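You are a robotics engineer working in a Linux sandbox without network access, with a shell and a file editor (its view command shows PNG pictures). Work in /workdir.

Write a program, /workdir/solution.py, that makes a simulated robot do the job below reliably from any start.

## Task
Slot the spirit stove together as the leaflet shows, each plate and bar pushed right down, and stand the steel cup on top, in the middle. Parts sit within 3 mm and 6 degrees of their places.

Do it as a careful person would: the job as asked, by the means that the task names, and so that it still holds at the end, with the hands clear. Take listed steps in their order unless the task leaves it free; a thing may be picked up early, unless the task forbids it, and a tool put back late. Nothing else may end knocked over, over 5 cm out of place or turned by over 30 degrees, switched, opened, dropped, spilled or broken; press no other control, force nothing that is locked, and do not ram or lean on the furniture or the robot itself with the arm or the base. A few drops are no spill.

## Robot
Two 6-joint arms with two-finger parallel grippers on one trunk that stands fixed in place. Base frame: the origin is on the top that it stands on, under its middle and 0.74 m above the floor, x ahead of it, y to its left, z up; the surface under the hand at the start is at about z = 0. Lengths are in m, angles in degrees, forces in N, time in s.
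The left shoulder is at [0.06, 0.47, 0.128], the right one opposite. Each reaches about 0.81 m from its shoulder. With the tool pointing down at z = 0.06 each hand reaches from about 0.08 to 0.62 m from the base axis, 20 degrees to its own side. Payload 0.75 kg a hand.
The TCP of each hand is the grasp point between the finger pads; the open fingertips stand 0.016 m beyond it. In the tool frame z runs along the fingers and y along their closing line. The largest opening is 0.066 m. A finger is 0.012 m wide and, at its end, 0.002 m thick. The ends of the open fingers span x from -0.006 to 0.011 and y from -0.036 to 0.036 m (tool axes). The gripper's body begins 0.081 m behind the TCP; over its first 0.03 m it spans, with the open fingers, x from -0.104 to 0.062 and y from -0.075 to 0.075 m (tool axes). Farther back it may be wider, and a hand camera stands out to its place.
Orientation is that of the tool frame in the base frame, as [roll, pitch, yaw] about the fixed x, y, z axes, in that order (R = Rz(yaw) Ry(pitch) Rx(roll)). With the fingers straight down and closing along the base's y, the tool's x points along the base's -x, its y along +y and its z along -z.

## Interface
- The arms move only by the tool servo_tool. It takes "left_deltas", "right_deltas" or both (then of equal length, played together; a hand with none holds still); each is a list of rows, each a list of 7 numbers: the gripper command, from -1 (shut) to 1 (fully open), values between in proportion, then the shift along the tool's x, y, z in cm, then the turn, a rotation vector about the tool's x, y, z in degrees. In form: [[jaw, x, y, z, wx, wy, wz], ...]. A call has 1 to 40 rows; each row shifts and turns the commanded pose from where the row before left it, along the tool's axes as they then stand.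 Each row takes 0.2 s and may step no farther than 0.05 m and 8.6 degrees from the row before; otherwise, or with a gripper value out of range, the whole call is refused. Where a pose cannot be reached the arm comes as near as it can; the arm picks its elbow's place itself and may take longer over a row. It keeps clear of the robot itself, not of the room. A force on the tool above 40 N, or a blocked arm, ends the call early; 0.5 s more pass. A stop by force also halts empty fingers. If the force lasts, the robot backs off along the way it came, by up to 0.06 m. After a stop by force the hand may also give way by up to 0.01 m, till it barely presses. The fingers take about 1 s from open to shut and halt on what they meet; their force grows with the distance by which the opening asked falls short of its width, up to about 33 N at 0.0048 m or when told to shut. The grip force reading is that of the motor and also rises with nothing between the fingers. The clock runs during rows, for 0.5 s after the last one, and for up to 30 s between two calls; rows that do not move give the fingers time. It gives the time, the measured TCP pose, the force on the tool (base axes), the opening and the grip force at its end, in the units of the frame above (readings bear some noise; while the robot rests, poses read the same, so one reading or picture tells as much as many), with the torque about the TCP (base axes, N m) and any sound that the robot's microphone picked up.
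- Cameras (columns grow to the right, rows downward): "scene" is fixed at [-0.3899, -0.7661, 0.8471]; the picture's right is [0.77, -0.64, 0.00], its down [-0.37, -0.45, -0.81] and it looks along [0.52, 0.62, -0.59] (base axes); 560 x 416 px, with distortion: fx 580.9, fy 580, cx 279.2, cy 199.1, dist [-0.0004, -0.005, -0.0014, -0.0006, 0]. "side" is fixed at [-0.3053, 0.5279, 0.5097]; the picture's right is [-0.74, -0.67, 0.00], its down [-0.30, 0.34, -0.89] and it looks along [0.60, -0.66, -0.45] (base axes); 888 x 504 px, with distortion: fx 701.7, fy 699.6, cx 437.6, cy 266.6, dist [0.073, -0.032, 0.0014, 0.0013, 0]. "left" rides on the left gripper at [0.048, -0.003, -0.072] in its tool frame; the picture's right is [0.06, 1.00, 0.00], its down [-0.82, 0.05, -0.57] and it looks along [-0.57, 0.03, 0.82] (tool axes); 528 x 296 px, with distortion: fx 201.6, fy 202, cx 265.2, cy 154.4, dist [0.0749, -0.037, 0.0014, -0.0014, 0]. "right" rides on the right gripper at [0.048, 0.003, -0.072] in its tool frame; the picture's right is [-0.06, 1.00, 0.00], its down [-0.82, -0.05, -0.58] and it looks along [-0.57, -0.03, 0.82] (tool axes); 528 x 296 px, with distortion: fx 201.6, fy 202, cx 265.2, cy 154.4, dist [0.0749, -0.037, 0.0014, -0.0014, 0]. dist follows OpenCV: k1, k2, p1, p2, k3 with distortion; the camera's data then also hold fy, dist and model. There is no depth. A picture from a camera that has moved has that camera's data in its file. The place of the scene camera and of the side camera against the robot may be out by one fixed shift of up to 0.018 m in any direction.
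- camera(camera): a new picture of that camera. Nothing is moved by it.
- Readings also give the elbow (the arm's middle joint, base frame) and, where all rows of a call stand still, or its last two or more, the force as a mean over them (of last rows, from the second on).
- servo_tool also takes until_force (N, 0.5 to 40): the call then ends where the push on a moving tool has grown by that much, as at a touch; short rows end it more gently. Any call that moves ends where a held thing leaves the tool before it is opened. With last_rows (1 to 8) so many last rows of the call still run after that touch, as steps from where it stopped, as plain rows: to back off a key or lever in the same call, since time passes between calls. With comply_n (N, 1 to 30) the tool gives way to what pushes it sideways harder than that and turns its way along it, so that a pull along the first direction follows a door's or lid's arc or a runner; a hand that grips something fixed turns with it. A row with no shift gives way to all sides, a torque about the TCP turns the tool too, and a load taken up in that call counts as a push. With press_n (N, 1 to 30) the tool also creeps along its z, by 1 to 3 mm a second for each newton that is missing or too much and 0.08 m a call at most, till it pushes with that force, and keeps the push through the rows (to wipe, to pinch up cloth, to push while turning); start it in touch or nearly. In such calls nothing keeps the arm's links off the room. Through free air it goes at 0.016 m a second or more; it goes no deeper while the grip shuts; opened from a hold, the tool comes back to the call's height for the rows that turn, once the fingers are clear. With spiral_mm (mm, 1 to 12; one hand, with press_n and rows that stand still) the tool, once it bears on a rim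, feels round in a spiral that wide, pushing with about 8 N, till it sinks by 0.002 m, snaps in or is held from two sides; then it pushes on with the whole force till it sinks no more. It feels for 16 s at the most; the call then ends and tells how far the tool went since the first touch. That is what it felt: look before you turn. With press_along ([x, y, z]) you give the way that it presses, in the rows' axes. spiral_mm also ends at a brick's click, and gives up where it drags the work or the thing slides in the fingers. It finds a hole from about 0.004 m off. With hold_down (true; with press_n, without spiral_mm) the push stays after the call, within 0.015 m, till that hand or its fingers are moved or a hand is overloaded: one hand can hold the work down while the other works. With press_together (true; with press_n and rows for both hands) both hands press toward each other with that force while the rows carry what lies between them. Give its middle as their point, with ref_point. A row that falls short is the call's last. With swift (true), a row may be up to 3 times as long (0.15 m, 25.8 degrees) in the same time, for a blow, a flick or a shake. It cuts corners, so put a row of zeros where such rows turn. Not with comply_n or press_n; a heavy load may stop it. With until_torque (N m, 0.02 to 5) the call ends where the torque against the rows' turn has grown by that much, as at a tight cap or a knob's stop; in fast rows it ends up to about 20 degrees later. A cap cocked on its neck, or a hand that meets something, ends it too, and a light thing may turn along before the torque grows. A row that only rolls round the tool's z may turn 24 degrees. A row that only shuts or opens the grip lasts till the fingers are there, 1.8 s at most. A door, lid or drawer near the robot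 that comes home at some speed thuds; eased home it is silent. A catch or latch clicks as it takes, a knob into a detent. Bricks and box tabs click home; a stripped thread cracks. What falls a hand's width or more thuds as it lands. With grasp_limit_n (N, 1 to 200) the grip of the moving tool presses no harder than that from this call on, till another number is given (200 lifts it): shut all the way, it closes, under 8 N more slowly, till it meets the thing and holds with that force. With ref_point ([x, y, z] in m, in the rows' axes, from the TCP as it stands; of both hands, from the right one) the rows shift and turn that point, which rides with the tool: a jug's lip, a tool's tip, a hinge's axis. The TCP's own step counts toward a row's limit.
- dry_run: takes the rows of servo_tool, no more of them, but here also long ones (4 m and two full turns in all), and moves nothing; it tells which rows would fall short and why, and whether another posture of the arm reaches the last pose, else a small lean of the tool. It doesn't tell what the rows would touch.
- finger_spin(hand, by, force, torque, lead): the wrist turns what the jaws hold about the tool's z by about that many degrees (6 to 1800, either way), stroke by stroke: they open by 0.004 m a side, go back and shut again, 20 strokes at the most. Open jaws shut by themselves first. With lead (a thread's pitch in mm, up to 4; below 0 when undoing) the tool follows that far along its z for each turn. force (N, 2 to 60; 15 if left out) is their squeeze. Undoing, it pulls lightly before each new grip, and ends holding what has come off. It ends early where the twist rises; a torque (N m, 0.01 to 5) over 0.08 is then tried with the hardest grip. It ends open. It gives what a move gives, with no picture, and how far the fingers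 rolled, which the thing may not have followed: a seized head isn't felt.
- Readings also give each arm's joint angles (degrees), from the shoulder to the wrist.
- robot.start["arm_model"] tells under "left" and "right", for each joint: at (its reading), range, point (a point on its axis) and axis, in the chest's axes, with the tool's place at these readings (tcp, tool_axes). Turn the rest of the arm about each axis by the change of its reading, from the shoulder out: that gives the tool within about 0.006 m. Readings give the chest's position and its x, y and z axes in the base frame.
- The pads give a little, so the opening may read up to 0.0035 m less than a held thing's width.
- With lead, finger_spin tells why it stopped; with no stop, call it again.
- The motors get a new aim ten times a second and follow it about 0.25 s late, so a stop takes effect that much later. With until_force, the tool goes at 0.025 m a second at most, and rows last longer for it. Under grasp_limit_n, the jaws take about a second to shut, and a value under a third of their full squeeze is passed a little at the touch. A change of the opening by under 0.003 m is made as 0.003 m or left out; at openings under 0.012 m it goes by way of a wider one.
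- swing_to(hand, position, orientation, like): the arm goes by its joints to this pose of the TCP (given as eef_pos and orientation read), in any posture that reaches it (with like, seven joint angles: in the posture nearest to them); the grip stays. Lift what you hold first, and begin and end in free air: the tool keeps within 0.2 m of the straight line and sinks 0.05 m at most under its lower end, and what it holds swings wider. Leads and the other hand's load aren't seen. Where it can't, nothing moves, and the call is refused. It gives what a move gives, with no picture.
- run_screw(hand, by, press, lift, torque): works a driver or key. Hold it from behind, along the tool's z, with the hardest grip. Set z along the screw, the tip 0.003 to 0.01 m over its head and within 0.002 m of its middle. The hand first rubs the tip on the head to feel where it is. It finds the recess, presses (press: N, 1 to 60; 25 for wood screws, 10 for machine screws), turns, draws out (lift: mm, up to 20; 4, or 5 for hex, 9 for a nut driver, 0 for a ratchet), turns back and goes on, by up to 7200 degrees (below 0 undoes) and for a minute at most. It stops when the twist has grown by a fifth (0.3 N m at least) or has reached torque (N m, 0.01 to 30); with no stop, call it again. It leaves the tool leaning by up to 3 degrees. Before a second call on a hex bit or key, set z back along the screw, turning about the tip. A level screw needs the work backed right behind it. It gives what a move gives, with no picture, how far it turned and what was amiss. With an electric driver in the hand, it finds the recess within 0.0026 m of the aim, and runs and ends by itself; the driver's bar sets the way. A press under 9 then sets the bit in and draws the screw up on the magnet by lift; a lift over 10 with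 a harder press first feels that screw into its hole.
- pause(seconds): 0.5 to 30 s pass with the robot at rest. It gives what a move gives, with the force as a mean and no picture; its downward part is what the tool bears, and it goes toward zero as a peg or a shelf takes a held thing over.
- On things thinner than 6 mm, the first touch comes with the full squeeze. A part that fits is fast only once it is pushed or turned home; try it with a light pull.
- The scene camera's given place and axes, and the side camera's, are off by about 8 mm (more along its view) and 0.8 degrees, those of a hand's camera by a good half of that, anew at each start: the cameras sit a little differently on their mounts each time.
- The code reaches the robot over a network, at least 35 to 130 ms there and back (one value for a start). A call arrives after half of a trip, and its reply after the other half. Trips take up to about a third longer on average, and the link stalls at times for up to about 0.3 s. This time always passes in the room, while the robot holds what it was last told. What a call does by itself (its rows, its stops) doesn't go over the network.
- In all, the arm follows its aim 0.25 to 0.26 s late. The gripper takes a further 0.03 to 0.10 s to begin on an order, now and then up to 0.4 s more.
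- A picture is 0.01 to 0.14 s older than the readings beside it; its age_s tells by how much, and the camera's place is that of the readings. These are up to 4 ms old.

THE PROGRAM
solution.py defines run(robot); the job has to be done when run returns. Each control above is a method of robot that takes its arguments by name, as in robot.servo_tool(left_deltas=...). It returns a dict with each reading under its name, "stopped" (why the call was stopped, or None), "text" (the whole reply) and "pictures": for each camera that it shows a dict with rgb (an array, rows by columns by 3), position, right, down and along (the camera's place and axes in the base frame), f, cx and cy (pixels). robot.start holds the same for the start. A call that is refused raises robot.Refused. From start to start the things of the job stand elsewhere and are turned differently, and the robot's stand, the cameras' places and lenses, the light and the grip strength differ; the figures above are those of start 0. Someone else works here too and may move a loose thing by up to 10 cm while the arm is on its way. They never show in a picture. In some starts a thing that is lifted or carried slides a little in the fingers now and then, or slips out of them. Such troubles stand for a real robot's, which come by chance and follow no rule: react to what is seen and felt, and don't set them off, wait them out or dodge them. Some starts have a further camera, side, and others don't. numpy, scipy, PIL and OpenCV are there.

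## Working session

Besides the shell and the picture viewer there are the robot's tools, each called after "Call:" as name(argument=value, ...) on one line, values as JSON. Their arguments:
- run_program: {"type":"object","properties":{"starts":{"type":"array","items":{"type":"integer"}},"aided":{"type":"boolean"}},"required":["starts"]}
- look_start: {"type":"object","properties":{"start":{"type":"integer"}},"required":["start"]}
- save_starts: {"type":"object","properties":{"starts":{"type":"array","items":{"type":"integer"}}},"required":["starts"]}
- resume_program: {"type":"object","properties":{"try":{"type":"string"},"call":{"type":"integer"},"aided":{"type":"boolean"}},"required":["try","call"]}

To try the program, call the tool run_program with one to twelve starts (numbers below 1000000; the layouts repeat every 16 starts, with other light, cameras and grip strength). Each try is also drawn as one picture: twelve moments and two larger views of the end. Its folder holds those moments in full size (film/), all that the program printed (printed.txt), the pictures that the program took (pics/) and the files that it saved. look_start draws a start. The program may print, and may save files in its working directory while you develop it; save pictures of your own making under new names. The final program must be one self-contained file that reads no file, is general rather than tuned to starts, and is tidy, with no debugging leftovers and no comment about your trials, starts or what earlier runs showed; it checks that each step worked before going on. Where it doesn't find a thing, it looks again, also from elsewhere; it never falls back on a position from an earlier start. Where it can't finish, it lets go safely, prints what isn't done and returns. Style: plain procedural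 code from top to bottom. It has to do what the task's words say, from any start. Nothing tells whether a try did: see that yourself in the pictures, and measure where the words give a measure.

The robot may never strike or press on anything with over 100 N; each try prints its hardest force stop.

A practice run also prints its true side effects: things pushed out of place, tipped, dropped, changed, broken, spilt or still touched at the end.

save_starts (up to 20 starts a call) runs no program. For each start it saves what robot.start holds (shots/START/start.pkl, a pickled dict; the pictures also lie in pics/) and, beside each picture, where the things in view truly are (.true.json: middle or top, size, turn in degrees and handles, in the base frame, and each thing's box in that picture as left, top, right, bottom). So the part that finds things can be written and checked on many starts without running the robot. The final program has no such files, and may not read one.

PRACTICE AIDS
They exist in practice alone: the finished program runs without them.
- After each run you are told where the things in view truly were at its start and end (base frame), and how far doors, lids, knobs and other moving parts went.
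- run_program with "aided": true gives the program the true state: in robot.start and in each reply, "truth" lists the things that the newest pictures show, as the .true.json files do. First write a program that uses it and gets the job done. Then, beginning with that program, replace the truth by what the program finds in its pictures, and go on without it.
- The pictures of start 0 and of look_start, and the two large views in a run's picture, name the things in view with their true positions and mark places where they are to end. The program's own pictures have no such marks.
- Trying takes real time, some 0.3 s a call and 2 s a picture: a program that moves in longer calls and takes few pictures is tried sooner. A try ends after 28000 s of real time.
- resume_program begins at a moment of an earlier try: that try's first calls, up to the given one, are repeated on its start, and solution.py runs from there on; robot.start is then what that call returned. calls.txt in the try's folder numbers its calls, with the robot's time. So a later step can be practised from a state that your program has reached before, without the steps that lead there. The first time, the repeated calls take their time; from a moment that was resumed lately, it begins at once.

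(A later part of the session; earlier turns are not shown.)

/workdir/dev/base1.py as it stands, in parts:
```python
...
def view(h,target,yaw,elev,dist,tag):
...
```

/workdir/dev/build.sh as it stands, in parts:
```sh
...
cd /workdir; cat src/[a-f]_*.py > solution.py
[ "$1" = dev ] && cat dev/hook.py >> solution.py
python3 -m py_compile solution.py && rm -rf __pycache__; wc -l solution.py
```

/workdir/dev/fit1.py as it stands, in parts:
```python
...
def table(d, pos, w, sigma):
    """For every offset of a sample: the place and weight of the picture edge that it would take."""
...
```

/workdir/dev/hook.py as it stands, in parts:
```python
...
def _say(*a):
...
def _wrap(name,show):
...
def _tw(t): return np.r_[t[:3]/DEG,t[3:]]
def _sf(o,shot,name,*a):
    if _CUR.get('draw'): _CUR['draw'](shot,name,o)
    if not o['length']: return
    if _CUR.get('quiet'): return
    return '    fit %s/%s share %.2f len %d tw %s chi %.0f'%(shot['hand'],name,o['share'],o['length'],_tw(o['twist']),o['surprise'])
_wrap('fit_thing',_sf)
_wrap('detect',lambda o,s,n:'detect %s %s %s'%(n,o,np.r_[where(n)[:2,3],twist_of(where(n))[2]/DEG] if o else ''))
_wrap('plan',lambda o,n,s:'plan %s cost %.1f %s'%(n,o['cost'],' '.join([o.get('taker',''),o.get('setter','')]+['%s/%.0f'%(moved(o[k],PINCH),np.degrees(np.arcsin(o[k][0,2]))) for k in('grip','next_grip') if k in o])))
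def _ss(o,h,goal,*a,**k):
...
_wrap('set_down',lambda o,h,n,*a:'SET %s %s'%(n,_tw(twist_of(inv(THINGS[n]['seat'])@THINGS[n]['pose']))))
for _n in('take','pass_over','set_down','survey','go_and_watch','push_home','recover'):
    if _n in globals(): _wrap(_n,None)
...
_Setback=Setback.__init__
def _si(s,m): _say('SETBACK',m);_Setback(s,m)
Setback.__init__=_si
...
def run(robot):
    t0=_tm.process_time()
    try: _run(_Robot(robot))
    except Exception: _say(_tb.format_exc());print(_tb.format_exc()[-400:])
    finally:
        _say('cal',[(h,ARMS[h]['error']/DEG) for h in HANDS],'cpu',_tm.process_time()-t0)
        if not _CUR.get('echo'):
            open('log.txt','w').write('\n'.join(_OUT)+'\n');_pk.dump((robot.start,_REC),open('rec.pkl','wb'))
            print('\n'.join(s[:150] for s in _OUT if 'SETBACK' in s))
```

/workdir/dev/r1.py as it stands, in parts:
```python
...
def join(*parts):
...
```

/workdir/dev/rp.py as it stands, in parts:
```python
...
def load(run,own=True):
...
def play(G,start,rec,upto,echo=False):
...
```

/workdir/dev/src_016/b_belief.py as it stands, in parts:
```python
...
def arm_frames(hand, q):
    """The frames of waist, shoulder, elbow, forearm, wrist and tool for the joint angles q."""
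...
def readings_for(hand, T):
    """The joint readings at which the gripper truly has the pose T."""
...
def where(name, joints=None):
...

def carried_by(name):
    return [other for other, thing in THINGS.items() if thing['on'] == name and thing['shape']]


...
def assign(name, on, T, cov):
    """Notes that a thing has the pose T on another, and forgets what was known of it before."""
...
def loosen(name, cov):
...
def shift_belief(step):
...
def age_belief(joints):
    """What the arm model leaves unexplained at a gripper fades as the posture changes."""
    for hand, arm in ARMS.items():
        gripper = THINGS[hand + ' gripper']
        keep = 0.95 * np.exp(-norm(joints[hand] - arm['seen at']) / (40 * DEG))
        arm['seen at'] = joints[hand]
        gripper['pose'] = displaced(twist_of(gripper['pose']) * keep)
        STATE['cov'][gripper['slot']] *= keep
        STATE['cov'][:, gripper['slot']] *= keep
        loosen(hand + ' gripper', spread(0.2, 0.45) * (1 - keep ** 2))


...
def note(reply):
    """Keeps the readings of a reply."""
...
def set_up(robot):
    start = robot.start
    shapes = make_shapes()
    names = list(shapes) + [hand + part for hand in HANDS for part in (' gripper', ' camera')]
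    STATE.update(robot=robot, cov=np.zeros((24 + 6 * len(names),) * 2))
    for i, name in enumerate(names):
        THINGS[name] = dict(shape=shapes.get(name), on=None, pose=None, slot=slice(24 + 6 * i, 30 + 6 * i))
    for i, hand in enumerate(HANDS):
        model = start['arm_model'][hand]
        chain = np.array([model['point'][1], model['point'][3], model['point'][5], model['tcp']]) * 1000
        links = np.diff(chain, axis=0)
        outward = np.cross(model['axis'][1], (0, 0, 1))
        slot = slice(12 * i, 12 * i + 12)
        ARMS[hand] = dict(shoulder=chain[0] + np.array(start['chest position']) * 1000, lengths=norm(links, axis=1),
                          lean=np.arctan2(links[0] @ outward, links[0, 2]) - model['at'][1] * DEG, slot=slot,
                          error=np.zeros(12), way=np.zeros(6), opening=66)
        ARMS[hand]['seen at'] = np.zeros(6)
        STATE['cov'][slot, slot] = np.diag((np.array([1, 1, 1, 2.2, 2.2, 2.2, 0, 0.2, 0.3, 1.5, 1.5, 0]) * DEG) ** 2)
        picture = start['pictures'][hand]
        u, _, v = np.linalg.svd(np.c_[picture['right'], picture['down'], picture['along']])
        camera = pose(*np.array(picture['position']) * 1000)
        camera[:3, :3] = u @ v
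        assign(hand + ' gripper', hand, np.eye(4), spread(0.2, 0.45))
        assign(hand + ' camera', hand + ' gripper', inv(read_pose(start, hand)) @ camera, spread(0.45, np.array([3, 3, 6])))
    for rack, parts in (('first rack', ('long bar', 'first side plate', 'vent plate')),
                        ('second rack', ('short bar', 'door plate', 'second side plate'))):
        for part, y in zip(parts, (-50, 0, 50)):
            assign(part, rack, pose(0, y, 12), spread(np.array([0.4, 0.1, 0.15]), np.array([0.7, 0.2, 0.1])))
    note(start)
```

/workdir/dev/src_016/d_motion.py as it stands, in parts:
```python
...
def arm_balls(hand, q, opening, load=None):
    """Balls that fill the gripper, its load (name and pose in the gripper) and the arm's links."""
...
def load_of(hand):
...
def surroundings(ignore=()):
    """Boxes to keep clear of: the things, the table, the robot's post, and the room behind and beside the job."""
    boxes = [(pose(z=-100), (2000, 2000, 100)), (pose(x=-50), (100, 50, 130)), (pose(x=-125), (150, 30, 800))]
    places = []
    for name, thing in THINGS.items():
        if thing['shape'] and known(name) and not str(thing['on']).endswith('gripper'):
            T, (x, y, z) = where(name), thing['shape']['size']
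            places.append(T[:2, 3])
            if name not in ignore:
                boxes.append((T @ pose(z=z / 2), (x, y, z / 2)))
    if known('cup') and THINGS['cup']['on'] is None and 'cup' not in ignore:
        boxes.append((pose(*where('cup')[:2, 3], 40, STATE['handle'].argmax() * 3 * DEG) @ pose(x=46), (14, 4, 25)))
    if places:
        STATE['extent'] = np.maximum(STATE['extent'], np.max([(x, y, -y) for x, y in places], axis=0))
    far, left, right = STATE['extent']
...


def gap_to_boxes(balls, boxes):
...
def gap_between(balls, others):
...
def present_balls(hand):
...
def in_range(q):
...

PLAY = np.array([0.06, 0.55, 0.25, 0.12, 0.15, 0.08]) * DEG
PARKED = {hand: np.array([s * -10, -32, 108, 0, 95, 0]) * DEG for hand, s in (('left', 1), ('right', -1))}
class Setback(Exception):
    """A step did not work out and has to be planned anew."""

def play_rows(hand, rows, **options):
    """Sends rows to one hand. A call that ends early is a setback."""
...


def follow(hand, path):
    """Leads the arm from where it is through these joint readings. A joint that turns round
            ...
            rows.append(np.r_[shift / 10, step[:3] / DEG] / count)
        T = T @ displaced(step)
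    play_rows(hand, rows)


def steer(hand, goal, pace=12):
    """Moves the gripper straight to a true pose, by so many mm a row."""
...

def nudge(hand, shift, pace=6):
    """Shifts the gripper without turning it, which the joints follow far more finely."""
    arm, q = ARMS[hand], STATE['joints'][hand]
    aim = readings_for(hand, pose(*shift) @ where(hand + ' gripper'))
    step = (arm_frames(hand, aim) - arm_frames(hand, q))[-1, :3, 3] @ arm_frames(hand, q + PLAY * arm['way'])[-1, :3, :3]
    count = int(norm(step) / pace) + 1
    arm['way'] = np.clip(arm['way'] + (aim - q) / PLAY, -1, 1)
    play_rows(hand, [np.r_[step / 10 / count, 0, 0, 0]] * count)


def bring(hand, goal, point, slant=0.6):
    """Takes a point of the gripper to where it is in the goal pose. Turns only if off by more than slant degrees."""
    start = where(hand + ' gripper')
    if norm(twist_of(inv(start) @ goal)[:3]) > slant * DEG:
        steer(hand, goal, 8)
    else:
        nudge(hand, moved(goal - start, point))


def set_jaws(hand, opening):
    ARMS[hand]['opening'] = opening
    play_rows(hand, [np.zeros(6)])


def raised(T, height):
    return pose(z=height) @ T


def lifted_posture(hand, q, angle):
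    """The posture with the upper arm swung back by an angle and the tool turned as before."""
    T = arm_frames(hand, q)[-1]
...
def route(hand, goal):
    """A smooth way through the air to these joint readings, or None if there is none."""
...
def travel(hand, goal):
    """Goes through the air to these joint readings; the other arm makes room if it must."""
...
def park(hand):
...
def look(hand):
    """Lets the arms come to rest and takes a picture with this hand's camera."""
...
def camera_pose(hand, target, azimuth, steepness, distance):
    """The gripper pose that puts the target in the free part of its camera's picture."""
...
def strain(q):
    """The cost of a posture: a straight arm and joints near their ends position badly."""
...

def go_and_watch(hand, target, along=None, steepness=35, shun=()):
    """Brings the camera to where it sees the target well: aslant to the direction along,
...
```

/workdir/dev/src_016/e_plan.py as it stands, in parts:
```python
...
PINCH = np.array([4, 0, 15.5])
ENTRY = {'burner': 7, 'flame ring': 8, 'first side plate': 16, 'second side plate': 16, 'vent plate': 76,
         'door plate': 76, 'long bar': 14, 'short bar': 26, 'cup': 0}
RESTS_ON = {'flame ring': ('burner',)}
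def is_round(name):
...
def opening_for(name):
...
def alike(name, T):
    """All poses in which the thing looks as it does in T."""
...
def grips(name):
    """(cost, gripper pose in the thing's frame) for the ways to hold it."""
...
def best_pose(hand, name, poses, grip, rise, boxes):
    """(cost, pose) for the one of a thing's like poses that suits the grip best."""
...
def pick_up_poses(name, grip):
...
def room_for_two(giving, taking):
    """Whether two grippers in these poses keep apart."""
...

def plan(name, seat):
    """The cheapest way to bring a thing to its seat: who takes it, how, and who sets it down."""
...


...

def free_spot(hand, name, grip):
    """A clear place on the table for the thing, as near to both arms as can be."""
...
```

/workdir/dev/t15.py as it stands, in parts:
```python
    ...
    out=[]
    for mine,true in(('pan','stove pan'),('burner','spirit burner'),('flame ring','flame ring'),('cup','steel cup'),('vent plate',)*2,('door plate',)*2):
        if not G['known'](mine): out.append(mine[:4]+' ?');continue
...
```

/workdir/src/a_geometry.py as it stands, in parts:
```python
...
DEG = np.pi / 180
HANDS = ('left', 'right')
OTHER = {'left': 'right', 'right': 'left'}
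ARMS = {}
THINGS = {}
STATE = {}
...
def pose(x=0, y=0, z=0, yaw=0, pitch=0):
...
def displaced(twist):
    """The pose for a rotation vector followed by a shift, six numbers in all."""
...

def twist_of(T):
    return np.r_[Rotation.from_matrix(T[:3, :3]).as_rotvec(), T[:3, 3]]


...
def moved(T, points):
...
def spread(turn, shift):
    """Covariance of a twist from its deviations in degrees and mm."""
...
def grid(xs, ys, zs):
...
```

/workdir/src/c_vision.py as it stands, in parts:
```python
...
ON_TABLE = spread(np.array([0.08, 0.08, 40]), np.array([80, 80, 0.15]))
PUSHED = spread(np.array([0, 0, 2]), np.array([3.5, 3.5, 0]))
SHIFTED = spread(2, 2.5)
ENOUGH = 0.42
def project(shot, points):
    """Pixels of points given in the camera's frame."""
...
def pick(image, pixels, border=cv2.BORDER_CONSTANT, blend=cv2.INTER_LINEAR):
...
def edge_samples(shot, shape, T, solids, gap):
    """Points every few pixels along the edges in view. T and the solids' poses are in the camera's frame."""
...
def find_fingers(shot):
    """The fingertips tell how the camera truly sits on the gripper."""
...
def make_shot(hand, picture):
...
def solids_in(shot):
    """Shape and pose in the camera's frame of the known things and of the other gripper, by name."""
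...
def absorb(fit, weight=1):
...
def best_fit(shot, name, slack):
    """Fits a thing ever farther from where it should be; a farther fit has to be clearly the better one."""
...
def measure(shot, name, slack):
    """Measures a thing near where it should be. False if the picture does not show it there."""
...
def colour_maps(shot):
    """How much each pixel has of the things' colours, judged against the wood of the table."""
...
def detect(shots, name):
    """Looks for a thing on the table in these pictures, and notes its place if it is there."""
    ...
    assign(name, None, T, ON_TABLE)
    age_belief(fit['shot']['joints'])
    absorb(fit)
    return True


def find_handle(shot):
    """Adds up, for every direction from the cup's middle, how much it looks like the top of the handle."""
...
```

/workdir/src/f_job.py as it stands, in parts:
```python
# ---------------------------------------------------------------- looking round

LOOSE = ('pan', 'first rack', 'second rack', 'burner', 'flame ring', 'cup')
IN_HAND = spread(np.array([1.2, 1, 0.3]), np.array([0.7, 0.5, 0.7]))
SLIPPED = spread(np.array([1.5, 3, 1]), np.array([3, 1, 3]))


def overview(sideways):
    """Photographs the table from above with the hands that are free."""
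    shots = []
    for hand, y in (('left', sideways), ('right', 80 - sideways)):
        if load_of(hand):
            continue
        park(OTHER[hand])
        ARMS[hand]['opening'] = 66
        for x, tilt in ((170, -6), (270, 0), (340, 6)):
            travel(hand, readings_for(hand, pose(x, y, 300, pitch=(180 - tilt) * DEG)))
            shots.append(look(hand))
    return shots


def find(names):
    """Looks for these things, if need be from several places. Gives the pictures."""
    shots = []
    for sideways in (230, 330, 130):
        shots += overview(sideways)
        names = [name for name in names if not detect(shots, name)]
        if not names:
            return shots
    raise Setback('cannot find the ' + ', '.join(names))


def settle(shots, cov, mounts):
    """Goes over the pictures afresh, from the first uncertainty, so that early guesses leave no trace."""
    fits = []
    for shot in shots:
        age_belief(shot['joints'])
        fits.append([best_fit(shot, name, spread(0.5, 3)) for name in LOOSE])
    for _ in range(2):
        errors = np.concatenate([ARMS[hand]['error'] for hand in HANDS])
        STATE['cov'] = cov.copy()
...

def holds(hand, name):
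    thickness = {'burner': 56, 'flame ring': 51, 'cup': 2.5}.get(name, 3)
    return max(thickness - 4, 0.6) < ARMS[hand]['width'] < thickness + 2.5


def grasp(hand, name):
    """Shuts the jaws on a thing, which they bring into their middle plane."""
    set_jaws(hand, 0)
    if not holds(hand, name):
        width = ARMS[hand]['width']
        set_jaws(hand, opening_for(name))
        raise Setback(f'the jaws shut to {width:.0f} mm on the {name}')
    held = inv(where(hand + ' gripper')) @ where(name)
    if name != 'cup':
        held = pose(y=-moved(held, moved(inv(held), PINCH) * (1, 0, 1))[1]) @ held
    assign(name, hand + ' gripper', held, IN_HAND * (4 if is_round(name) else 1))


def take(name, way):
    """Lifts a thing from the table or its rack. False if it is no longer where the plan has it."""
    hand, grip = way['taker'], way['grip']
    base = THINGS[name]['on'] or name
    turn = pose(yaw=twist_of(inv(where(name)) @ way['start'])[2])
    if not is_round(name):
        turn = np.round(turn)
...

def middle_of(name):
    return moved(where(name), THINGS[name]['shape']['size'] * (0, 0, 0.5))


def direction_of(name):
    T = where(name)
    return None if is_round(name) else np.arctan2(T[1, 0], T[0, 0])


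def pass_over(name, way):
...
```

Call:
resume_program(try="016_start0", call=378, aided=true)

```text
start 0: the program ran to its end; ended at 403 s after 2 calls; force stops 0; side effects: st front is still touched; picture: runs/017_start0/film.png
truly, at the start (base frame, m): stove pan middle [0.25, 0.016, 0.011], turned -109.0 degrees; side plate middle [0.193, 0.217, 0.05], turned -15.0 degrees; side plate middle [0.221, -0.285, 0.05], turned 6.0 degrees; door plate middle [0.215, -0.235, 0.05], turned 6.0 degrees; vent plate middle [0.206, 0.266, 0.05], turned -15.0 degrees; long pot bar middle [0.18, 0.169, 0.025], turned -15.0 degrees; short pot bar middle [0.21, -0.185, 0.025], turned 6.0 degrees; spirit burner middle [0.483, 0.207, 0.019], turned -16.0 degrees; flame ring middle [0.394, 0.064, 0.008], turned -155.0 degrees; steel cup middle [0.448, -0.224, 0.035], turned -120.0 degrees; plate rest middle [0.215, -0.235, 0.011], turned -84.0 degrees; plate rest middle [0.193, 0.217, 0.011], turned -105.0 degrees; stove leaflet middle [0.645, -0.074, 0.133], turned -84.0 degrees; penlight cell middle [0.265, -0.48, 0.012], turned -90.0 degrees; green flashlight middle [0.38, -0.535, 0.073], turned -81.0 degrees; penlight cell middle [0.265, -0.52, 0.012], turned -90.0 degrees
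truly, at the end (base frame, m): stove pan middle [0.25, 0.016, 0.011], turned -109.0 degrees; side plate middle [0.269, 0.073, 0.044], turned -19.0 degrees; side plate middle [0.232, -0.041, 0.044], turned -19.0 degrees; door plate middle [0.298, 0.0, 0.044], turned 72.0 degrees; vent plate middle [0.203, 0.032, 0.044], turned -109.0 degrees; long pot bar middle [0.181, 0.171, 0.025], turned -14.0 degrees; short pot bar middle [0.209, -0.189, 0.025], turned 6.0 degrees; spirit burner middle [0.251, 0.015, 0.025], turned 13.0 degrees; flame ring middle [0.25, 0.015, 0.044], turned -170.0 degrees; steel cup middle [0.448, -0.224, 0.035], turned -120.0 degrees; plate rest middle [0.193, 0.22, 0.011], turned -104.0 degrees; plate rest middle [0.215, -0.239, 0.011], turned -84.0 degrees; stove leaflet middle [0.645, -0.074, 0.133], turned -84.0 degrees
start 394.9 [0.2985, -0.0044, 0.1177] [0.6, 1.9, 8.2] None [('stov', [0.25, 0.016, 0.011], 0), ('door', [0.297, 0.001, 0.08], 0)]
spiral 401.5 [0.3004, -0.0043, 0.082] [0.0, 0.3, 0.9] stopped in row 3 (right hand): it sank and bears again, or is held from two sides; the commanded pose is now the measured one [('stov', [0.25, 0.016, 0.011], 0), ('door', [0.298, 0.0, 0.044], 0)]
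time: 401.5
left_eef_pos: [0.2491, 0.1806, 0.23]
left_orientation: [172.3, 31.6, 101.2]
left_force: [-2.6, 1.0, -2.4]
left_mean force: [-0.87, 1.96, 0.99]
left_wrist_torque: [-0.24, -0.25, 0.06]
left_width: 0.066
left_gripper_force: 0.1
left_joint angles: [53.5, -22.3, 0.0, 118.0, 7.3, 52.6, -25.9]

pause 402.6 [0.3004, -0.0043, 0.082] [-0.3, 0.1, 1.2] None [('stov', [0.25, 0.016, 0.011], 0), ('door', [0.298, 0.0, 0.044], 0)]
```

```bash
cd /workdir && ls runs | tail -3 && wc -l src/*.py && sed -i "s/'door plate'/'side plate'/" solution.py && sed -i "s/    print(o\['text'\]\[:300\])//" solution.py && cat solution.py | tail -5
```

```text
016_start3
016_start9
017_start0
  205 src/a_geometry.py
  170 src/b_belief.py
  337 src/c_vision.py
  241 src/d_motion.py
  121 src/e_plan.py
  303 src/f_job.py
 1377 total
    R=Rotation.from_euler('xyz',o['right_orientation'],degrees=True).as_matrix()
    down=list(R.T@[0,0,-1.])
    o=robot.servo_tool(right_deltas=[[-1,0,0,0,0,0,0]]*3,press_n=8,spiral_mm=3,press_along=down);show('spiral',o)

    o=robot.pause(seconds=0.5);show('pause',o)
```

Call:
resume_program(try="016_start0", call=226, aided=true)

```text
start 0: the program ran to its end; ended at 256 s after 2 calls; force stops 0; side effects: st side b is still touched; picture: runs/018_start0/film.png
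truly, at the start (base frame, m): stove pan middle [0.25, 0.016, 0.011], turned -109.0 degrees; side plate middle [0.193, 0.217, 0.05], turned -15.0 degrees; side plate middle [0.221, -0.285, 0.05], turned 6.0 degrees; door plate middle [0.215, -0.235, 0.05], turned 6.0 degrees; vent plate middle [0.206, 0.266, 0.05], turned -15.0 degrees; long pot bar middle [0.18, 0.169, 0.025], turned -15.0 degrees; short pot bar middle [0.21, -0.185, 0.025], turned 6.0 degrees; spirit burner middle [0.483, 0.207, 0.019], turned -16.0 degrees; flame ring middle [0.394, 0.064, 0.008], turned -155.0 degrees; steel cup middle [0.448, -0.224, 0.035], turned -120.0 degrees; plate rest middle [0.215, -0.235, 0.011], turned -84.0 degrees; plate rest middle [0.193, 0.217, 0.011], turned -105.0 degrees; stove leaflet middle [0.645, -0.074, 0.133], turned -84.0 degrees; penlight cell middle [0.265, -0.48, 0.012], turned -90.0 degrees; green flashlight middle [0.38, -0.535, 0.073], turned -81.0 degrees; penlight cell middle [0.265, -0.52, 0.012], turned -90.0 degrees
truly, at the end (base frame, m): stove pan middle [0.25, 0.016, 0.011], turned -109.0 degrees; side plate middle [0.27, 0.072, 0.044], turned -19.0 degrees; side plate middle [0.236, -0.044, 0.048], turned -19.0 degrees; door plate middle [0.215, -0.236, 0.05], turned 6.0 degrees; vent plate middle [0.206, 0.267, 0.05], turned -15.0 degrees; long pot bar middle [0.181, 0.171, 0.025], turned -15.0 degrees; short pot bar middle [0.21, -0.186, 0.025], turned 6.0 degrees; spirit burner middle [0.251, 0.015, 0.025], turned 13.0 degrees; flame ring middle [0.25, 0.014, 0.044], turned -170.0 degrees; steel cup middle [0.448, -0.224, 0.035], turned -120.0 degrees; plate rest middle [0.215, -0.236, 0.011], turned -84.0 degrees; plate rest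 middle [0.193, 0.219, 0.011], turned -105.0 degrees; stove leaflet middle [0.645, -0.074, 0.133], turned -84.0 degrees; penlight cell middle [0.265, -0.48, 0.012], turned -90.0 degrees
start 246.2 [0.2352, -0.0459, 0.0974] [2.0, 2.5, 10.8] None [('stov', [0.25, 0.016, 0.011], 0), ('side', [0.27, 0.072, 0.044], 0), ('side', [0.232, -0.039, 0.06], 0)]
spiral 254.8 [0.2373, -0.0512, 0.085] [-1.3, -2.3, -1.3] stopped in row 3 (right hand): it sank and bears again, or is held from two sides; the commanded pose is now the measured one [('stov', [0.25, 0.016, 0.011], 0), ('side', [0.27, 0.072, 0.044], 0), ('side', [0.236, -0.044, 0.048], 4)]
pause 255.8 [0.2372, -0.0511, 0.0851] [-0.4, -2.1, -0.7] None [('stov', [0.25, 0.016, 0.011], 0), ('side', [0.27, 0.072, 0.044], 0), ('side', [0.236, -0.044, 0.048], 4)]
```

```bash
cd /workdir && python3 - <<'E'
def sub(path,a,b):
    s=open(path).read()
    assert s.count(a)==1,(path,a,s.count(a))
    open(path,'w').write(s.replace(a,b))
def between(path,a,b,new):
    s=open(path).read();i=s.index(a);j=s.index(b,i+1) if b else len(s)
    open(path,'w').write(s[:i]+new+s[j:])
A='src/a_geometry.py';B='src/b_belief.py';C='src/c_vision.py';D='src/d_motion.py';E='src/e_plan.py'
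sub(B,"""    STATE.update(robot=robot, cov=np.zeros((24 + 6 * len(names),) * 2))
""","""    STATE.update(robot=robot, cov=np.zeros((24 + 6 * len(names),) * 2), missing=[], upset=False,
                 handle=np.zeros(120), extent=np.array([445, 330, 300]))
""")
sub(B,"THINGS[name] = dict(shape=shapes.get(name), on=None, pose=None, slot=slice(24 + 6 * i, 30 + 6 * i))",
"THINGS[name] = dict(shape=shapes.get(name), on=None, pose=None, sides=[], slot=slice(24 + 6 * i, 30 + 6 * i))")
sub(B,"""                          error=np.zeros(12), way=np.zeros(6), opening=66)
        ARMS[hand]['seen at'] = np.zeros(6)
""","""                          error=np.zeros(12), way=np.zeros(6), lag=np.zeros(3), opening=66, posture=np.zeros(6))
""")
s=open(B).read().replace("arm['seen at']","arm['posture']");open(B,'w').write(s)
sub(B,"""            assign(part, rack, pose(0, y, 12), spread(np.array([0.4, 0.1, 0.15]), np.array([0.7, 0.2, 0.1])))
""","""            THINGS[part]['home'] = rack, pose(0, y, 12)
            assign(part, rack, pose(0, y, 12), spread(np.array([0.4, 0.1, 0.15]), np.array([0.7, 0.2, 0.1])))
""")
sub(C,"""    age_belief(fit['shot']['joints'])
    absorb(fit)
    return True
""","""    age_belief(fit['shot']['joints'])
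    absorb(fit)
    if name == 'cup':
        STATE['handle'] = sum(map(handle_votes, shots))
    return True
""")
between(C,'def find_handle(',None,'''def handle_votes(shot):
    """For every third degree round the cup, how much that direction looks like the top of the handle."""
    grey = colour_maps(shot)['grey']
    camera = inv(where(shot['hand'] + ' camera', shot['joints']))
    middle, votes = where('cup')[:2, 3], []
    for direction in np.arange(0, 360, 3) * DEG:
        at = camera @ pose(*middle, yaw=direction)
        left, bar, right = (pick(grey, project(shot, moved(at, grid(range(37, 53, 3), y, 62)))[None]) for y in (-7, 0, 7))
        votes.append(np.mean(np.maximum(bar - np.maximum(left, right), 0)))
    return np.array(votes)


def handle_direction():
    return STATE['handle'].argmax() * 3 * DEG


''')
sub(D,"STATE['handle'].argmax() * 3 * DEG","handle_direction()")
sub(E,"STATE['handle'].argmax() * 3 * DEG","handle_direction()")
sub(D,"PLAY = np.array([0.06, 0.55, 0.25, 0.12, 0.15, 0.08]) * DEG","PLAY = np.array([0.06, 0.75, 0.36, 0.15, 0.2, 0.13]) * DEG")
between(D,'def play_rows(','def follow(','''def holds(hand, name):
    thickness = {'burner': 56, 'flame ring': 51, 'cup': 2.5}.get(name, 3)
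    return max(thickness - 4, 0.6) < ARMS[hand]['width'] < thickness + 2.5


def play_rows(hand, rows, **options):
    """Sends rows to one hand. It is a setback if a plain move ends early or a held thing is gone."""
    robot, arm = STATE['robot'], ARMS[hand]
    for i in range(0, len(rows), 40):
        part = [[arm['opening'] / 33 - 1] + [float(v) for v in row] for row in rows[i:i + 40]]
        try:
            reply = note(robot.servo_tool(**{hand + '_deltas': part}, **options))
        except robot.Refused as refusal:
            raise Setback(f'a move of the {hand} arm was refused ({refusal})')
        if reply['stopped']:
            arm.update(way=np.zeros(6), lag=np.zeros(3))
        for holder in HANDS:
            if load_of(holder) and ARMS[holder]['opening'] == 0 and not holds(holder, load_of(holder)[0]):
                raise Setback(f'the {load_of(holder)[0]} has slipped from the {holder} hand')
        if reply['stopped'] and not options:
            raise Setback(f"the {hand} arm {reply['stopped']}")


''')
sub(D,"""        T = T @ displaced(step)
    play_rows(hand, rows)
""","""        T = T @ displaced(step)
    arm['lag'] = np.zeros(3)
    play_rows(hand, rows)
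""")
between(D,'def nudge(','def set_jaws(','''def nudge(hand, shift, pace=6):
    """Shifts the gripper without turning it, which the joints follow far more finely.
    What is left over sideways still comes with the next moves, and is noted as lag."""
    arm, q, start = ARMS[hand], STATE['joints'][hand], where(hand + ' gripper')
    goal = pose(*shift) @ start
    aim = readings_for(hand, goal)
    step = (arm_frames(hand, aim) - arm_frames(hand, q))[-1, :3, 3] @ arm_frames(hand, q + PLAY * arm['way'])[-1, :3, :3]
    count = int(norm(step) / pace) + 1
    arm['way'] = np.clip(arm['way'] + (aim - q) / PLAY, -1, 1)
    play_rows(hand, [np.r_[step / 10 / count, 0, 0, 0]] * count)
    arm['lag'] = (arm['lag'] + (goal - where(hand + ' gripper'))[:3, 3]) * (0.65, 0.65, 0)


def bring(hand, goal, point, slant):
    """Takes a point of the gripper to where it is in the goal pose. Turns only if off by more than slant degrees."""
    start = where(hand + ' gripper')
    if norm(twist_of(inv(start) @ goal)[:3]) > slant * DEG:
        steer(hand, goal, 8)
    else:
        nudge(hand, moved(goal - start, point) - ARMS[hand]['lag'])


def lift(hand, height):
    """Draws the gripper straight up, gently at first."""
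    start = where(hand + ' gripper')
    for step in [step for step in (5, 15, 45) if step < height - 15] + [height]:
        steer(hand, raised(start, step), 9)


''')
between(D,'def go_and_watch(',None,'''def length_in_view(hand, q, name):
    """How many pixels of a thing's edges the hand's camera would see from a posture."""
    shot = dict(ARMS[hand]['lens'], joints={**STATE['joints'], hand: q}, widths={h: ARMS[h]['width'] for h in HANDS})
    solids = solids_in(shot)
    return edge_samples(shot, *solids[name], solids.values(), 8)[3].sum()


def go_and_watch(hands, name, steepness=35, distance=190, below=0):
    """Brings one of these hands to where its camera sees a thing well, and so far below it too:
    aslant to a plate, and from another side than the last times. Gives the hand."""
    thing, boxes, views, free = THINGS[name], surroundings(), [], []
    T, target = where(name), middle_of(name) - (0, 0, below)
    for hand in hands:
        for azimuth, steep, far in grid(np.arange(0, 360, 12) * DEG, (25, 35, 45, 55, 70), (190, 230, 280, 340)):
            q = readings_for(hand, camera_pose(hand, target, azimuth, steep * DEG, far))
            if in_range(q):
                slant = 0 if name in LOOSE else np.arcsin(abs(np.sin(azimuth - yaw_of(T)))) / DEG - 42
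                views.append((abs(far - distance) / 90 + abs(steep - steepness) / 25 + (slant / 28) ** 2 + strain(q)
                              + norm(q - STATE['joints'][hand]) / 4
                              + sum(3 * (np.cos(azimuth - side) > 0.88) for side in thing['sides'][-2:]), hand, azimuth, far, q))
    for cost, hand, azimuth, far, q in sorted(views, key=lambda view: view[0]):
        balls = arm_balls(hand, q, 66)
        if len(free) < 60 and gap_to_boxes(balls, boxes) > 25 and gap_between(balls, present_balls(OTHER[hand])) > 45:
            free.append((cost - 2 * np.log(length_in_view(hand, q, name) * far + 1), hand, azimuth, q))
    for _, hand, azimuth, q in sorted(free, key=lambda view: view[0]):
        if route(hand, q) is not None:
            thing['sides'].append(azimuth)
            ARMS[hand]['opening'] = 66
            travel(hand, q)
            return hand
    raise Setback(f'no place to look at the {name} from')


''')
sub(A,'''def twist_of(T):''','''def yaw_of(T):
    return np.arctan2(T[1, 0], T[0, 0])


def twist_of(T):''')
sub(A,"""ARMS = {}
""","""LOOSE = ('pan', 'first rack', 'second rack', 'burner', 'flame ring', 'cup')
ARMS = {}
""")
sub(B,'''def carried_by(name):''','''def middle_of(name):
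    return moved(where(name), THINGS[name]['shape']['size'] * (0, 0, 0.5))


def holder_of(name):
    return next((hand for hand in HANDS if THINGS[name]['on'] == hand + ' gripper'), None)


def carried_by(name):''')
sub(D,"not str(thing['on']).endswith('gripper')","not holder_of(name)")
between(E,'def plan(','def free_spot(','''def rise_for(name, base):
    """How far a thing has to be above its place on a base to be well clear of it."""
    return ENTRY[name] + 35 if base == 'pan' else 50


def plan(name, seat):
    """The cheapest way to bring a thing to its seat: who takes it, how, and who sets it down."""
    boxes, holder = surroundings((name,) + RESTS_ON.get(name, ())), holder_of(name)
    takes, sets, ways = [], [], []
    choices = [(hand, cost, grip) for hand in HANDS if hand != holder for cost, grip in grips(name)]
    if holder:
        choices.append((holder, 0, inv(THINGS[name]['pose'])))
        takes.append((0, holder, choices[-1][2], None))
    for hand, cost, grip in choices:
        sets.append((cost / 2 + best_pose(hand, name, alike(name, seat), grip, rise_for(name, 'pan'), boxes)[0], hand, grip))
        if not holder:
            take, start = best_pose(hand, name, pick_up_poses(name, grip), grip, rise_for(name, THINGS[name]['on']), boxes)
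            takes.append((cost / 2 + take, hand, grip, start))
    for take, taker, grip, start in takes:
        for put, setter, next_grip in sets:
            if take + put < np.inf and (taker != setter or next_grip is grip):
                ways.append(dict(cost=take + put + 4 * (taker != setter), taker=taker, grip=grip, start=start, setter=setter,
                                 next_grip=next_grip if is_round(name) else pose(yaw=np.pi) @ next_grip))
    for way in sorted(ways, key=lambda way: way['cost']):
        if way['taker'] == way['setter'] or is_round(name) or room_for_two(way['grip'], way['next_grip']):
            return way
    return dict(cost=np.inf)


def meeting_place(giver, name, next_grip):
    """Joint readings for the giver at which the other hand can take the plate from it."""
    taker, held, boxes, options = OTHER[giver], THINGS[name]['pose'], surroundings(), []
    for x, y, z in grid((200, 250, 300, 350), (-80, 0, 80), (170, 220)):
        for yaw in np.arange(0, 360, 15) * DEG:
            T = pose(x, y, z - THINGS[name]['shape']['size'][2], yaw)
            give, leave = (readings_for(giver, T @ inv(held) @ pose(z=-back)) for back in (0, 55))
            take, wait = (readings_for(taker, T @ next_grip @ pose(z=-back)) for back in (0, 70))
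            postures = np.array([give, take, leave, wait])
            if in_range(postures) and np.abs(postures[:2] - postures[2:]).max() < 60 * DEG:
                options.append((sum(map(strain, postures)) + norm(give - STATE['joints'][giver]) / 5, give, take))
    for _, give, take in sorted(options, key=lambda option: option[0]):
        a, b = arm_balls(giver, give, 10, (name, held)), arm_balls(taker, take, 26)
        if min(gap_to_boxes(a, boxes), gap_to_boxes(b, boxes)) > 25 and gap_between(arm_balls(giver, give, 10), b) > 8:
            return give
    raise Setback(f'the hands find no place to pass the {name}')


''')
between(E,'def free_spot(',None,'''def free_spot(hand, name):
    """A clear place on the table for the held thing, as near to both arms as can be."""
    boxes, spots = surroundings(), []
    for x, y, _ in grid(range(140, 440, 20), range(-300, 401, 20), 0):
        if gap_to_boxes(np.array([[x, y, 0, THINGS[name]['shape']['size'][0]]]), (boxes[0][1:], boxes[1][1:])) > 30:
            spots.append((max(norm(arm['shoulder'][:2] - (x, y)) for arm in ARMS.values()), pose(x, y)))
    for _, spot in sorted(spots, key=lambda entry: entry[0]):
        if best_pose(hand, name, alike(name, spot), inv(THINGS[name]['pose']), 50, boxes)[0] < np.inf:
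            return spot
    raise Setback(f'no room to put the {name} down')


''')
open('src/f_job.py','w').write('''# ---------------------------------------------------------------- looking round

IN_HAND = spread(np.array([1.2, 1, 0.3]), np.array([0.7, 0.5, 0.7]))
SLIPPED = spread(np.array([1.5, 3, 1]), np.array([3, 1, 3]))
SEATED = spread(0.8, 0.7)


def free_hands():
    return [hand for hand in HANDS if not load_of(hand)]


def overview(sideways):
    """Photographs the table from above with the hands that are free."""
    shots = []
    for hand in free_hands():
        park(OTHER[hand])
        ARMS[hand]['opening'] = 66
        for x, tilt in ((160, -6), (215, -3), (275, 0), (340, 6)):
            y = sideways if hand == 'left' else 80 - sideways
            travel(hand, readings_for(hand, pose(x, y, 300, pitch=(180 - tilt) * DEG)))
            shots.append(look(hand))
    return shots


def find(names):
    """Looks for these things, if need be from several places. Gives the pictures."""
    shots = []
    for sideways in (230, 330, 130):
        shots += overview(sideways)
        names = [name for name in names if not detect(shots, name)]
        if not names:
            return shots
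    raise Setback('cannot find the ' + ', '.join(names))


def check_place(shot, name):
    """Measures a thing that stands on the table. It is a setback if it is not there any more."""
    if not measure(shot, name, PUSHED):
        detect([shot], name)
        STATE['missing'].append(name)
        raise Setback(f'the {name} is not where it was')


def settle(shots, cov, mounts):
    """Goes over the pictures afresh, from the first uncertainty, so that early guesses leave no trace."""
    fits = []
    for shot in shots:
        age_belief(shot['joints'])
        fits.append([best_fit(shot, name, spread(0.5, 3)) for name in LOOSE])
    for _ in range(2):
        errors = np.concatenate([ARMS[hand]['error'] for hand in HANDS])
        STATE['cov'] = cov.copy()
        for hand in HANDS:
            THINGS[hand + ' camera']['pose'] = mounts[hand]
        for name in LOOSE:
            assign(name, None, pose(*where(name)[:2, 3], yaw=yaw_of(where(name))), ON_TABLE)
        for shot, some in zip(shots, fits):
            age_belief(shot['joints'])
            for fit in some:
                if fit['share'] > ENOUGH:
                    absorb(fit, min(fit['share'] / 0.65, 1) ** 4 / (1 + (fit['surprise'] / 25) ** 2))
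        shift_belief(-STATE['cov'][:, :24] @ np.linalg.pinv(cov[:24, :24]) @ errors)


def survey(cov, mounts):
    """Finds the things, and learns the arms' errors from pictures of them from several sides."""
    shots = find(LOOSE)
    for hand, views in (('right', (('pan', 55), ('pan', 35), ('second rack', 60), ('cup', 70))),
                        ('left', (('pan', 55), ('pan', 35), ('first rack', 60)))):
        park(OTHER[hand])
        for name, steepness in views:
            shots.append(look(go_and_watch([hand], name, steepness)))
            find_fingers(shots[-1])
            if not measure(shots[-1], name, PUSHED * 2):
                detect(shots[-1:], name)
    for _ in range(2):
        settle(shots, cov, mounts)
    STATE['handle'] = sum(map(handle_votes, shots))
    return True


# ---------------------------------------------------------------- taking and passing

def close_in(hand, goal, way_in, distances):
    """Brings the open gripper to a pose along a direction, stopping at these distances to correct."""
    pushes = []
    for distance, slant in zip(distances, (0.6, 1.2, 5, 5)):
        bring(hand, pose(*-way_in * distance) @ goal, PINCH, slant)
        pushes.append(ARMS[hand]['push'])
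        if pushes[-1] > max(pushes[0], 5) + 14:
            raise Setback(f'the {hand} fingers met something')
    short = moved(goal - where(hand + ' gripper'), PINCH) @ way_in
    if short > 2:
        nudge(hand, way_in * short)
    if norm(moved(goal - where(hand + ' gripper'), PINCH)) > 4.5:
        raise Setback(f'the {hand} fingers did not get to their place')


def grasp(hand, name):
    """Shuts the jaws on a thing, which they bring into their middle plane."""
    set_jaws(hand, 0)
    if not holds(hand, name):
        width = ARMS[hand]['width']
        set_jaws(hand, opening_for(name))
        raise Setback(f'the jaws shut to {width:.0f} mm on the {name}')
    held = inv(where(hand + ' gripper')) @ where(name)
    if name != 'cup':
        held = pose(y=-moved(held, moved(inv(held), PINCH) * (1, 0, 1))[1]) @ held
    assign(name, hand + ' gripper', held, IN_HAND * (4 if is_round(name) else 1))


def take(name, way):
    """Lifts a thing from the table, its rack or the pan."""
    hand, grip, base = way['taker'], way['grip'], THINGS[name]['on']
    turn = pose(yaw=yaw_of(inv(where(name)) @ way['start']))
    THINGS[name]['pose'] = THINGS[name]['pose'] @ (turn if is_round(name) else np.round(turn))
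    planned, handle = where(name), handle_direction()
    above = THINGS[name]['shape']['size'][2] - moved(grip, PINCH)[2]
    ARMS[hand]['opening'] = 66
    travel(hand, readings_for(hand, raised(planned @ grip, 50) @ pose(z=-25)))
    for height in (above + 22, None):
        shot = look(hand)
        check_place(shot, base or name)
        if name == 'cup' and not base:
            STATE['handle'] += handle_votes(shot)
        if norm((where(name) - planned)[:3, 3]) > 20 or np.cos(handle_direction() - handle) < 0.9:
            raise Setback(f'the {name} has been moved')
        if height:
            ARMS[hand]['opening'] = opening_for(name)
            steer(hand, raised(where(name) @ grip, height))
    close_in(hand, where(name) @ grip, np.array([0, 0, -1]), (above + 12, above + 4, above / 2, 0))
    grasp(hand, name)
    if base:
        loosen(base, PUSHED)
    lift(hand, rise_for(name, base))


def pass_over(name, way):
    """The other hand takes the plate in mid-air."""
    giver, taker, grip = way['taker'], way['setter'], way['next_grip']
    travel(giver, meeting_place(giver, name, grip))
    loosen(name, SLIPPED)
    for steepness in (25, 45):
        if not measure(look(go_and_watch([taker], name, steepness)), name, SLIPPED):
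            raise Setback(f'the {name} is not seen in the {giver} hand')
    ARMS[taker]['opening'] = opening_for(name)
    goal = where(name) @ grip
    travel(taker, readings_for(taker, goal @ pose(z=-70)))
    close_in(taker, goal, goal[:3, 2], (45, 28, 12, 0))
    grasp(taker, name)
    set_jaws(giver, opening_for(name))
    start = where(giver + ' gripper')
    for back in (10, 25, 55):
        steer(giver, start @ pose(z=-back))


# ---------------------------------------------------------------- setting down

def gripper_for(name, T):
    return T @ inv(THINGS[name]['pose'])


def offset(name, goal):
    """How far the thing's corners are from a pose: the most sideways, and the least in height."""
    x, y, z = THINGS[name]['shape']['size'] * ((0.7, 0.7, 1) if is_round(name) else 1)
    miss = moved(where(name) - goal, grid((-x, x), (-y, y), (0, z)))
    return norm(miss[:, :2], axis=1).max(), miss[:, 2].min()


def watch(hand, name, base, slack):
    """Measures a thing and what it goes onto in one picture. False if the thing is not seen."""
    shot = look(hand)
    if base:
        check_place(shot, base)
    return measure(shot, name, slack)


def watch_closely(hand, name, base, slack):
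    """Watches with the other hand and with the hand's own camera, which has only round things well in view."""
    seen = watch(OTHER[hand], name, base, slack)
    shot = look(hand)
    if base:
        measure(shot, base, PUSHED)
    return (is_round(name) and measure(shot, name, slack)) or seen


def lower_until_pressed(hand, name, seat, force):
    """Lowers the held thing toward its seat until it bears with this force, and eases off again."""
    arm, free, ahead = ARMS[hand], [4], 0
    while ahead < 30 and arm['push'] < np.median(free[-3:]) + force:
        miss = (where(name) - seat)[:3, 3]
        if miss[2] < (-0.5 if is_round(name) else -4):
            break
        step = 8 if ENTRY[name] > 70 and ahead < 2 and 12 < miss[2] % 38 < 32 else 3
        bearing = arm['push'] > np.median(free[-3:]) + 4
        nudge(hand, np.r_[(miss + arm['lag'])[:2] * (0 if bearing else -0.55), -step], 4)
        gone = miss[2] - (where(name) - seat)[2, 3]
        ahead = ahead + step - gone if gone < 0.4 * step else 0
        if gone > 0.6 * step:
            free.append(np.clip(arm['push'], 2, 12))
    nudge(hand, (0, 0, max(arm['push'] - np.median(free[-3:]), 0) / 2.2))


def push_home(hand, name, base, place):
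    """Pushes the held thing right down. Where it catches, it tries once more and then feels round for the slot."""
    for tolerance in (1.8, 2.2, 4.5):
        if tolerance > 4 and base and name != 'cup':
            down = -where(hand + ' gripper')[2, :3]
            play_rows(hand, [np.zeros(6)] * 3, press_n=8, spiral_mm=2.5, press_along=down.tolist())
        lower_until_pressed(hand, name, where(base) @ place, 5 if is_round(name) else 13)
        watch(OTHER[hand], name, base, SLIPPED)
        aside, lowest = offset(name, where(base) @ place)
        if aside > 8:
            break
        if lowest < tolerance:
            return
    raise Setback(f'the {name} does not go down')


def set_down(hand, name, base, place):
    """Puts the held thing into a place on the base (None: the table), pushes it home and lets go."""
    entry = ENTRY[name] if base == 'pan' else 9 if base else 0
    cost, seat = best_pose(hand, name, alike(name, where(base) @ place), inv(THINGS[name]['pose']),
                           entry + 35, surroundings(RESTS_ON.get(name, ())))
    if cost == np.inf:
        raise Setback(f'the {hand} hand cannot set the {name} down')
    place = THINGS[name]['seat'] = inv(where(base)) @ seat
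    travel(hand, readings_for(hand, gripper_for(name, raised(seat, entry + 48))))
    steer(hand, gripper_for(name, raised(seat, entry + 28)))
    loosen(name, SLIPPED / 2)
    go_and_watch([OTHER[hand]], name, below=14 + entry / 2)
    for height in (16, 10, 5):
        if not watch_closely(hand, name, base, SLIPPED):
            raise Setback(f'the {name} is not seen over its place')
        if norm((where(base) @ place - seat)[:3, 3]) > 20:
            raise Setback(f'the {base} has been moved')
        slant = (0.7 if height > 10 else 1.5) * (2 if is_round(name) else 1)
        bring(hand, gripper_for(name, raised(where(base) @ place, entry + height)), THINGS[name]['pose'][:3, 3], slant)
    push_home(hand, name, base, place)
    ARMS[hand]['opening'] = opening_for(name)
    assign(name, base, place, SEATED * (3 if name == 'cup' or not base else 1))
    set_jaws(hand, opening_for(name))
    lift(hand, 60)
    if name == 'cup' and not base:
        STATE['handle'] = sum(handle_votes(look(camera)) for camera in HANDS)
    if not watch_closely(hand, name, base, SHIFTED):
        STATE['missing'].append(name)
        raise Setback(f'the {name} is not seen in its place')


def in_place(name, tolerance):
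    off = twist_of(inv(THINGS[name]['seat']) @ THINGS[name]['pose'])
    return norm(off[3:]) < tolerance and norm(off[:2 if is_round(name) else 3]) < 2 * tolerance * DEG


# ---------------------------------------------------------------- setbacks

def lift_clear(hand):
    """Lifts a hand straight up until it and its load are free of the things."""
    balls, boxes = present_balls(hand), surroundings()
    for height in (0, 25, 50, 75, 100, 50):
        above = balls + (0, 0, height, 0)
        if gap_to_boxes(above, boxes) > 14 and (load_of(hand) or gap_between(above, present_balls(OTHER[hand])) > 8):
            break
    if height:
        lift(hand, height)


def note_fall(name):
    """A thing that left the jaws may have dropped into its seat or its rack; else it is on the table."""
    thing, T = THINGS[name], where(name)
    spots = [('pan', thing['seat']), thing.get('home', ('pan', thing['seat']))]
    base, place = min(spots, key=lambda spot: norm((where(spot[0]) @ spot[1] - T)[:2, 3]))
    if norm((where(base) @ place - T)[:2, 3]) > 30:
        base, place = None, pose(*T[:2, 3], yaw=yaw_of(T))
    assign(name, base, place, SEATED)
    STATE['missing'].append(name)


def look_again(name):
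    """Looks for a thing round its last place, from more than one side, and then over the whole table."""
    base = THINGS[name]['on']
    if base:
        for steepness in (35, 55):
            if watch(go_and_watch(free_hands(), name, steepness), name, base, SHIFTED):
                return
    if name not in LOOSE:
        raise Setback(f'the {name} is lost')
    shots = []
    for steepness in (70, 55, 70):
        shots.append(look(go_and_watch(free_hands(), name, steepness, 320)))
        if not base and measure(shots[-1], name, PUSHED) or detect(shots, name):
            return
    find([name])


def recover():
    """After a setback: frees the hands, lifts them clear and finds what has gone astray."""
    note(STATE['robot'].pause(seconds=0.5))
    for hand in HANDS:
        if load_of(hand) and not holds(hand, load_of(hand)[0]):
            note_fall(load_of(hand)[0])
    for hand in free_hands():
        if ARMS[hand]['opening'] == 0:
            set_jaws(hand, min(ARMS[hand]['width'] + 23, 66))
    for hand in sorted(HANDS, key=lambda hand: hand not in free_hands()):
        lift_clear(hand)
    while STATE['missing']:
        name = STATE['missing'][-1]
        look_again(name)
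        STATE['missing'] = [other for other in STATE['missing'] if other != name]


def keep_trying(tries, step, *details):
    """Repeats a step until it reports that it is done. Each round starts from what is known then."""
    for _ in range(tries):
        try:
            if STATE['upset']:
                recover()
                STATE['upset'] = False
            if step(*details):
                return True
        except Setback as setback:
            print('Setback:', setback)
            STATE['upset'] = True
    return False


def leave_off():
    """Puts down what is still held, a plate in its rack if possible, and takes the hands away."""
    for hand in HANDS:
        if load_of(hand):
            name = load_of(hand)[0]
            set_down(hand, name, *(THINGS[name].pop('home', None) or (None, free_spot(hand, name))))
    for hand in HANDS:
        park(hand)
    return True


# ---------------------------------------------------------------- the job

def advance(name, place):
    """Does the next step toward having a part in its place on the pan. True once it is seen to be there."""
    thing, holder = THINGS[name], holder_of(name)
    thing.setdefault('seat', place)
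    if thing['on'] == 'pan':
        for steepness in (30, 50):
            if not in_place(name, 1.8):
                watch(go_and_watch(HANDS, name, steepness), name, 'pan', SHIFTED)
        if in_place(name, 2.3):
            return True
    way = plan(name, where('pan') @ place)
    if way['cost'] == np.inf:
        raise Setback(f'no arm reaches the {name} and its place')
    if not holder:
        take(name, way)
    elif way['setter'] == holder:
        set_down(holder, name, 'pan', place)
    elif is_round(name):
        set_down(holder, name, None, free_spot(holder, name))
    else:
        pass_over(name, way)
    return False


def share_seats(names, places):
    """Shares the like places on the pan among the parts, as suits the arms."""
    def cost(order):
        return sum(min(plan(name, where('pan') @ place)['cost'], 99) for name, place in zip(names, order))
    return zip(names, min(places, places[::-1], key=cost) if len(places) > 1 else places)


def run(robot):
    steps = [(['burner'], [pose(z=6)]),
             (['flame ring'], [pose(z=36)]),
             (['first side plate', 'second side plate'], [pose(0, y, 6) for y in (-60, 60)]),
             (['vent plate', 'door plate'], [pose(x, 0, 6, 90 * DEG) for x in (-50, 50)]),
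             (['long bar'], [pose(z=68, yaw=90 * DEG)]),
             (['short bar'], [pose(z=68)]),
             (['cup'], [pose(z=94)])]
    undone = [name for names, _ in steps for name in names]
    set_up(robot)
    for hand in HANDS:
        ARMS[hand]['lens'] = make_shot(hand, robot.start['pictures'][hand])
        find_fingers(ARMS[hand]['lens'])
    going = keep_trying(2, survey, STATE['cov'].copy(), {hand: THINGS[hand + ' camera']['pose'] for hand in HANDS})
    for names, places in steps:
        for name, place in share_seats(names, places) if going else ():
            going = going and keep_trying(14, advance, name, place)
            if going:
                undone.remove(name)
    STATE['missing'] = []
    if not keep_trying(4, leave_off):
        print('The hands could not be freed and taken away.')
    print('Not done: ' + ', '.join(undone) if undone else 'The stove is put together and the cup stands on it.')
''')
H='dev/hook.py'
sub(H,"""for k in('grip','next_grip') if k in o""","""for k in(('grip','next_grip') if o.get('taker')!=o.get('setter') else('grip',)) if k in o""")
sub(H,"""('take','pass_over','set_down','survey','go_and_watch','push_home','recover')""","""('take','pass_over','set_down','survey','go_and_watch','push_home','recover','look_again','note_fall','lift_clear')""")
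sub(H,"""def _sf(o,shot,name,*a):
""","""def _sf(o,shot,name,*a):
    if _sys._getframe(2).f_code.co_name in('best_fit','<listcomp>'): return
""")
sub(H,"""_wrap('fit_thing',_sf)
""","""_wrap('fit_thing',_sf)
_wrap('best_fit',_sf)
""")
sub(H,"""            print('\\n'.join(s[:150] for s in _OUT if 'SETBACK' in s))
""","")
sub(H,"""def _si(s,m): _say('SETBACK',m);_Setback(s,m)""","""def _si(s,m): _say('SETBACK',m);_Setback(s,m[:110])""")
E
export OMP_NUM_THREADS=1 OPENBLAS_NUM_THREADS=1; dev/build.sh dev; python3 -m pyflakes solution.py 2>&1 | head; python3 - <<'E'
import sys;sys.path.insert(0,'/workdir/dev')
from rp import *
G,start,rec=load('016_start2',False)
play(G,start,rec,60)
print('\n'.join(s[:150] for s in G['_OUT'][-6:]))
E
```

```text
1610 solution.py
python3.13: No module named pyflakes
  1    2.6   travel right q [ 10. -32. 108.   0.  95.   0.] at [ 270.5 -432.   289.9] err [-0.3  1.   0.6]
  2    5.2   travel left q [-63.3 -15.8  93.1  -5.6 105.3 -64.6] at [172.2 229.3 301.1] err [12.2 -0.7  1.1]
  5    7.9   travel left q [-55.4 -11.5  88.9  -2.5 104.3 -56. ] at [267.7 231.8 298.3] err [52.7  1.8 -1.7]
  8   10.4   travel left q [-48.2  -5.7  82.7   0.  103.  -48.2] at [337.8 229.6 299.8] err [62.8 -0.4 -0.2]
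 11   13.8   travel left q [-42.8   0.4  75.9   4.1  99.3 -42. ] at [272.  433.5 290. ] err [-68.  203.5 -10. ]
 11   13.8 cal [('left', array([0., 0., 0., 0., 0., 0., 0., 0., 0., 0., 0., 0.])), ('right', array([0., 0., 0., 0., 0., 0., 0., 0., 0., 0., 0., 0.]))]DIVERGED 12 servo_tool pause
```

```bash
cd /workdir && wc -l solution.py src/*.py | tail -8 && grep -c "def keep_trying" solution.py
```

```text
  1610 solution.py
   210 src/a_geometry.py
   179 src/b_belief.py
   344 src/c_vision.py
   279 src/d_motion.py
   127 src/e_plan.py
   395 src/f_job.py
  3144 total
1
```

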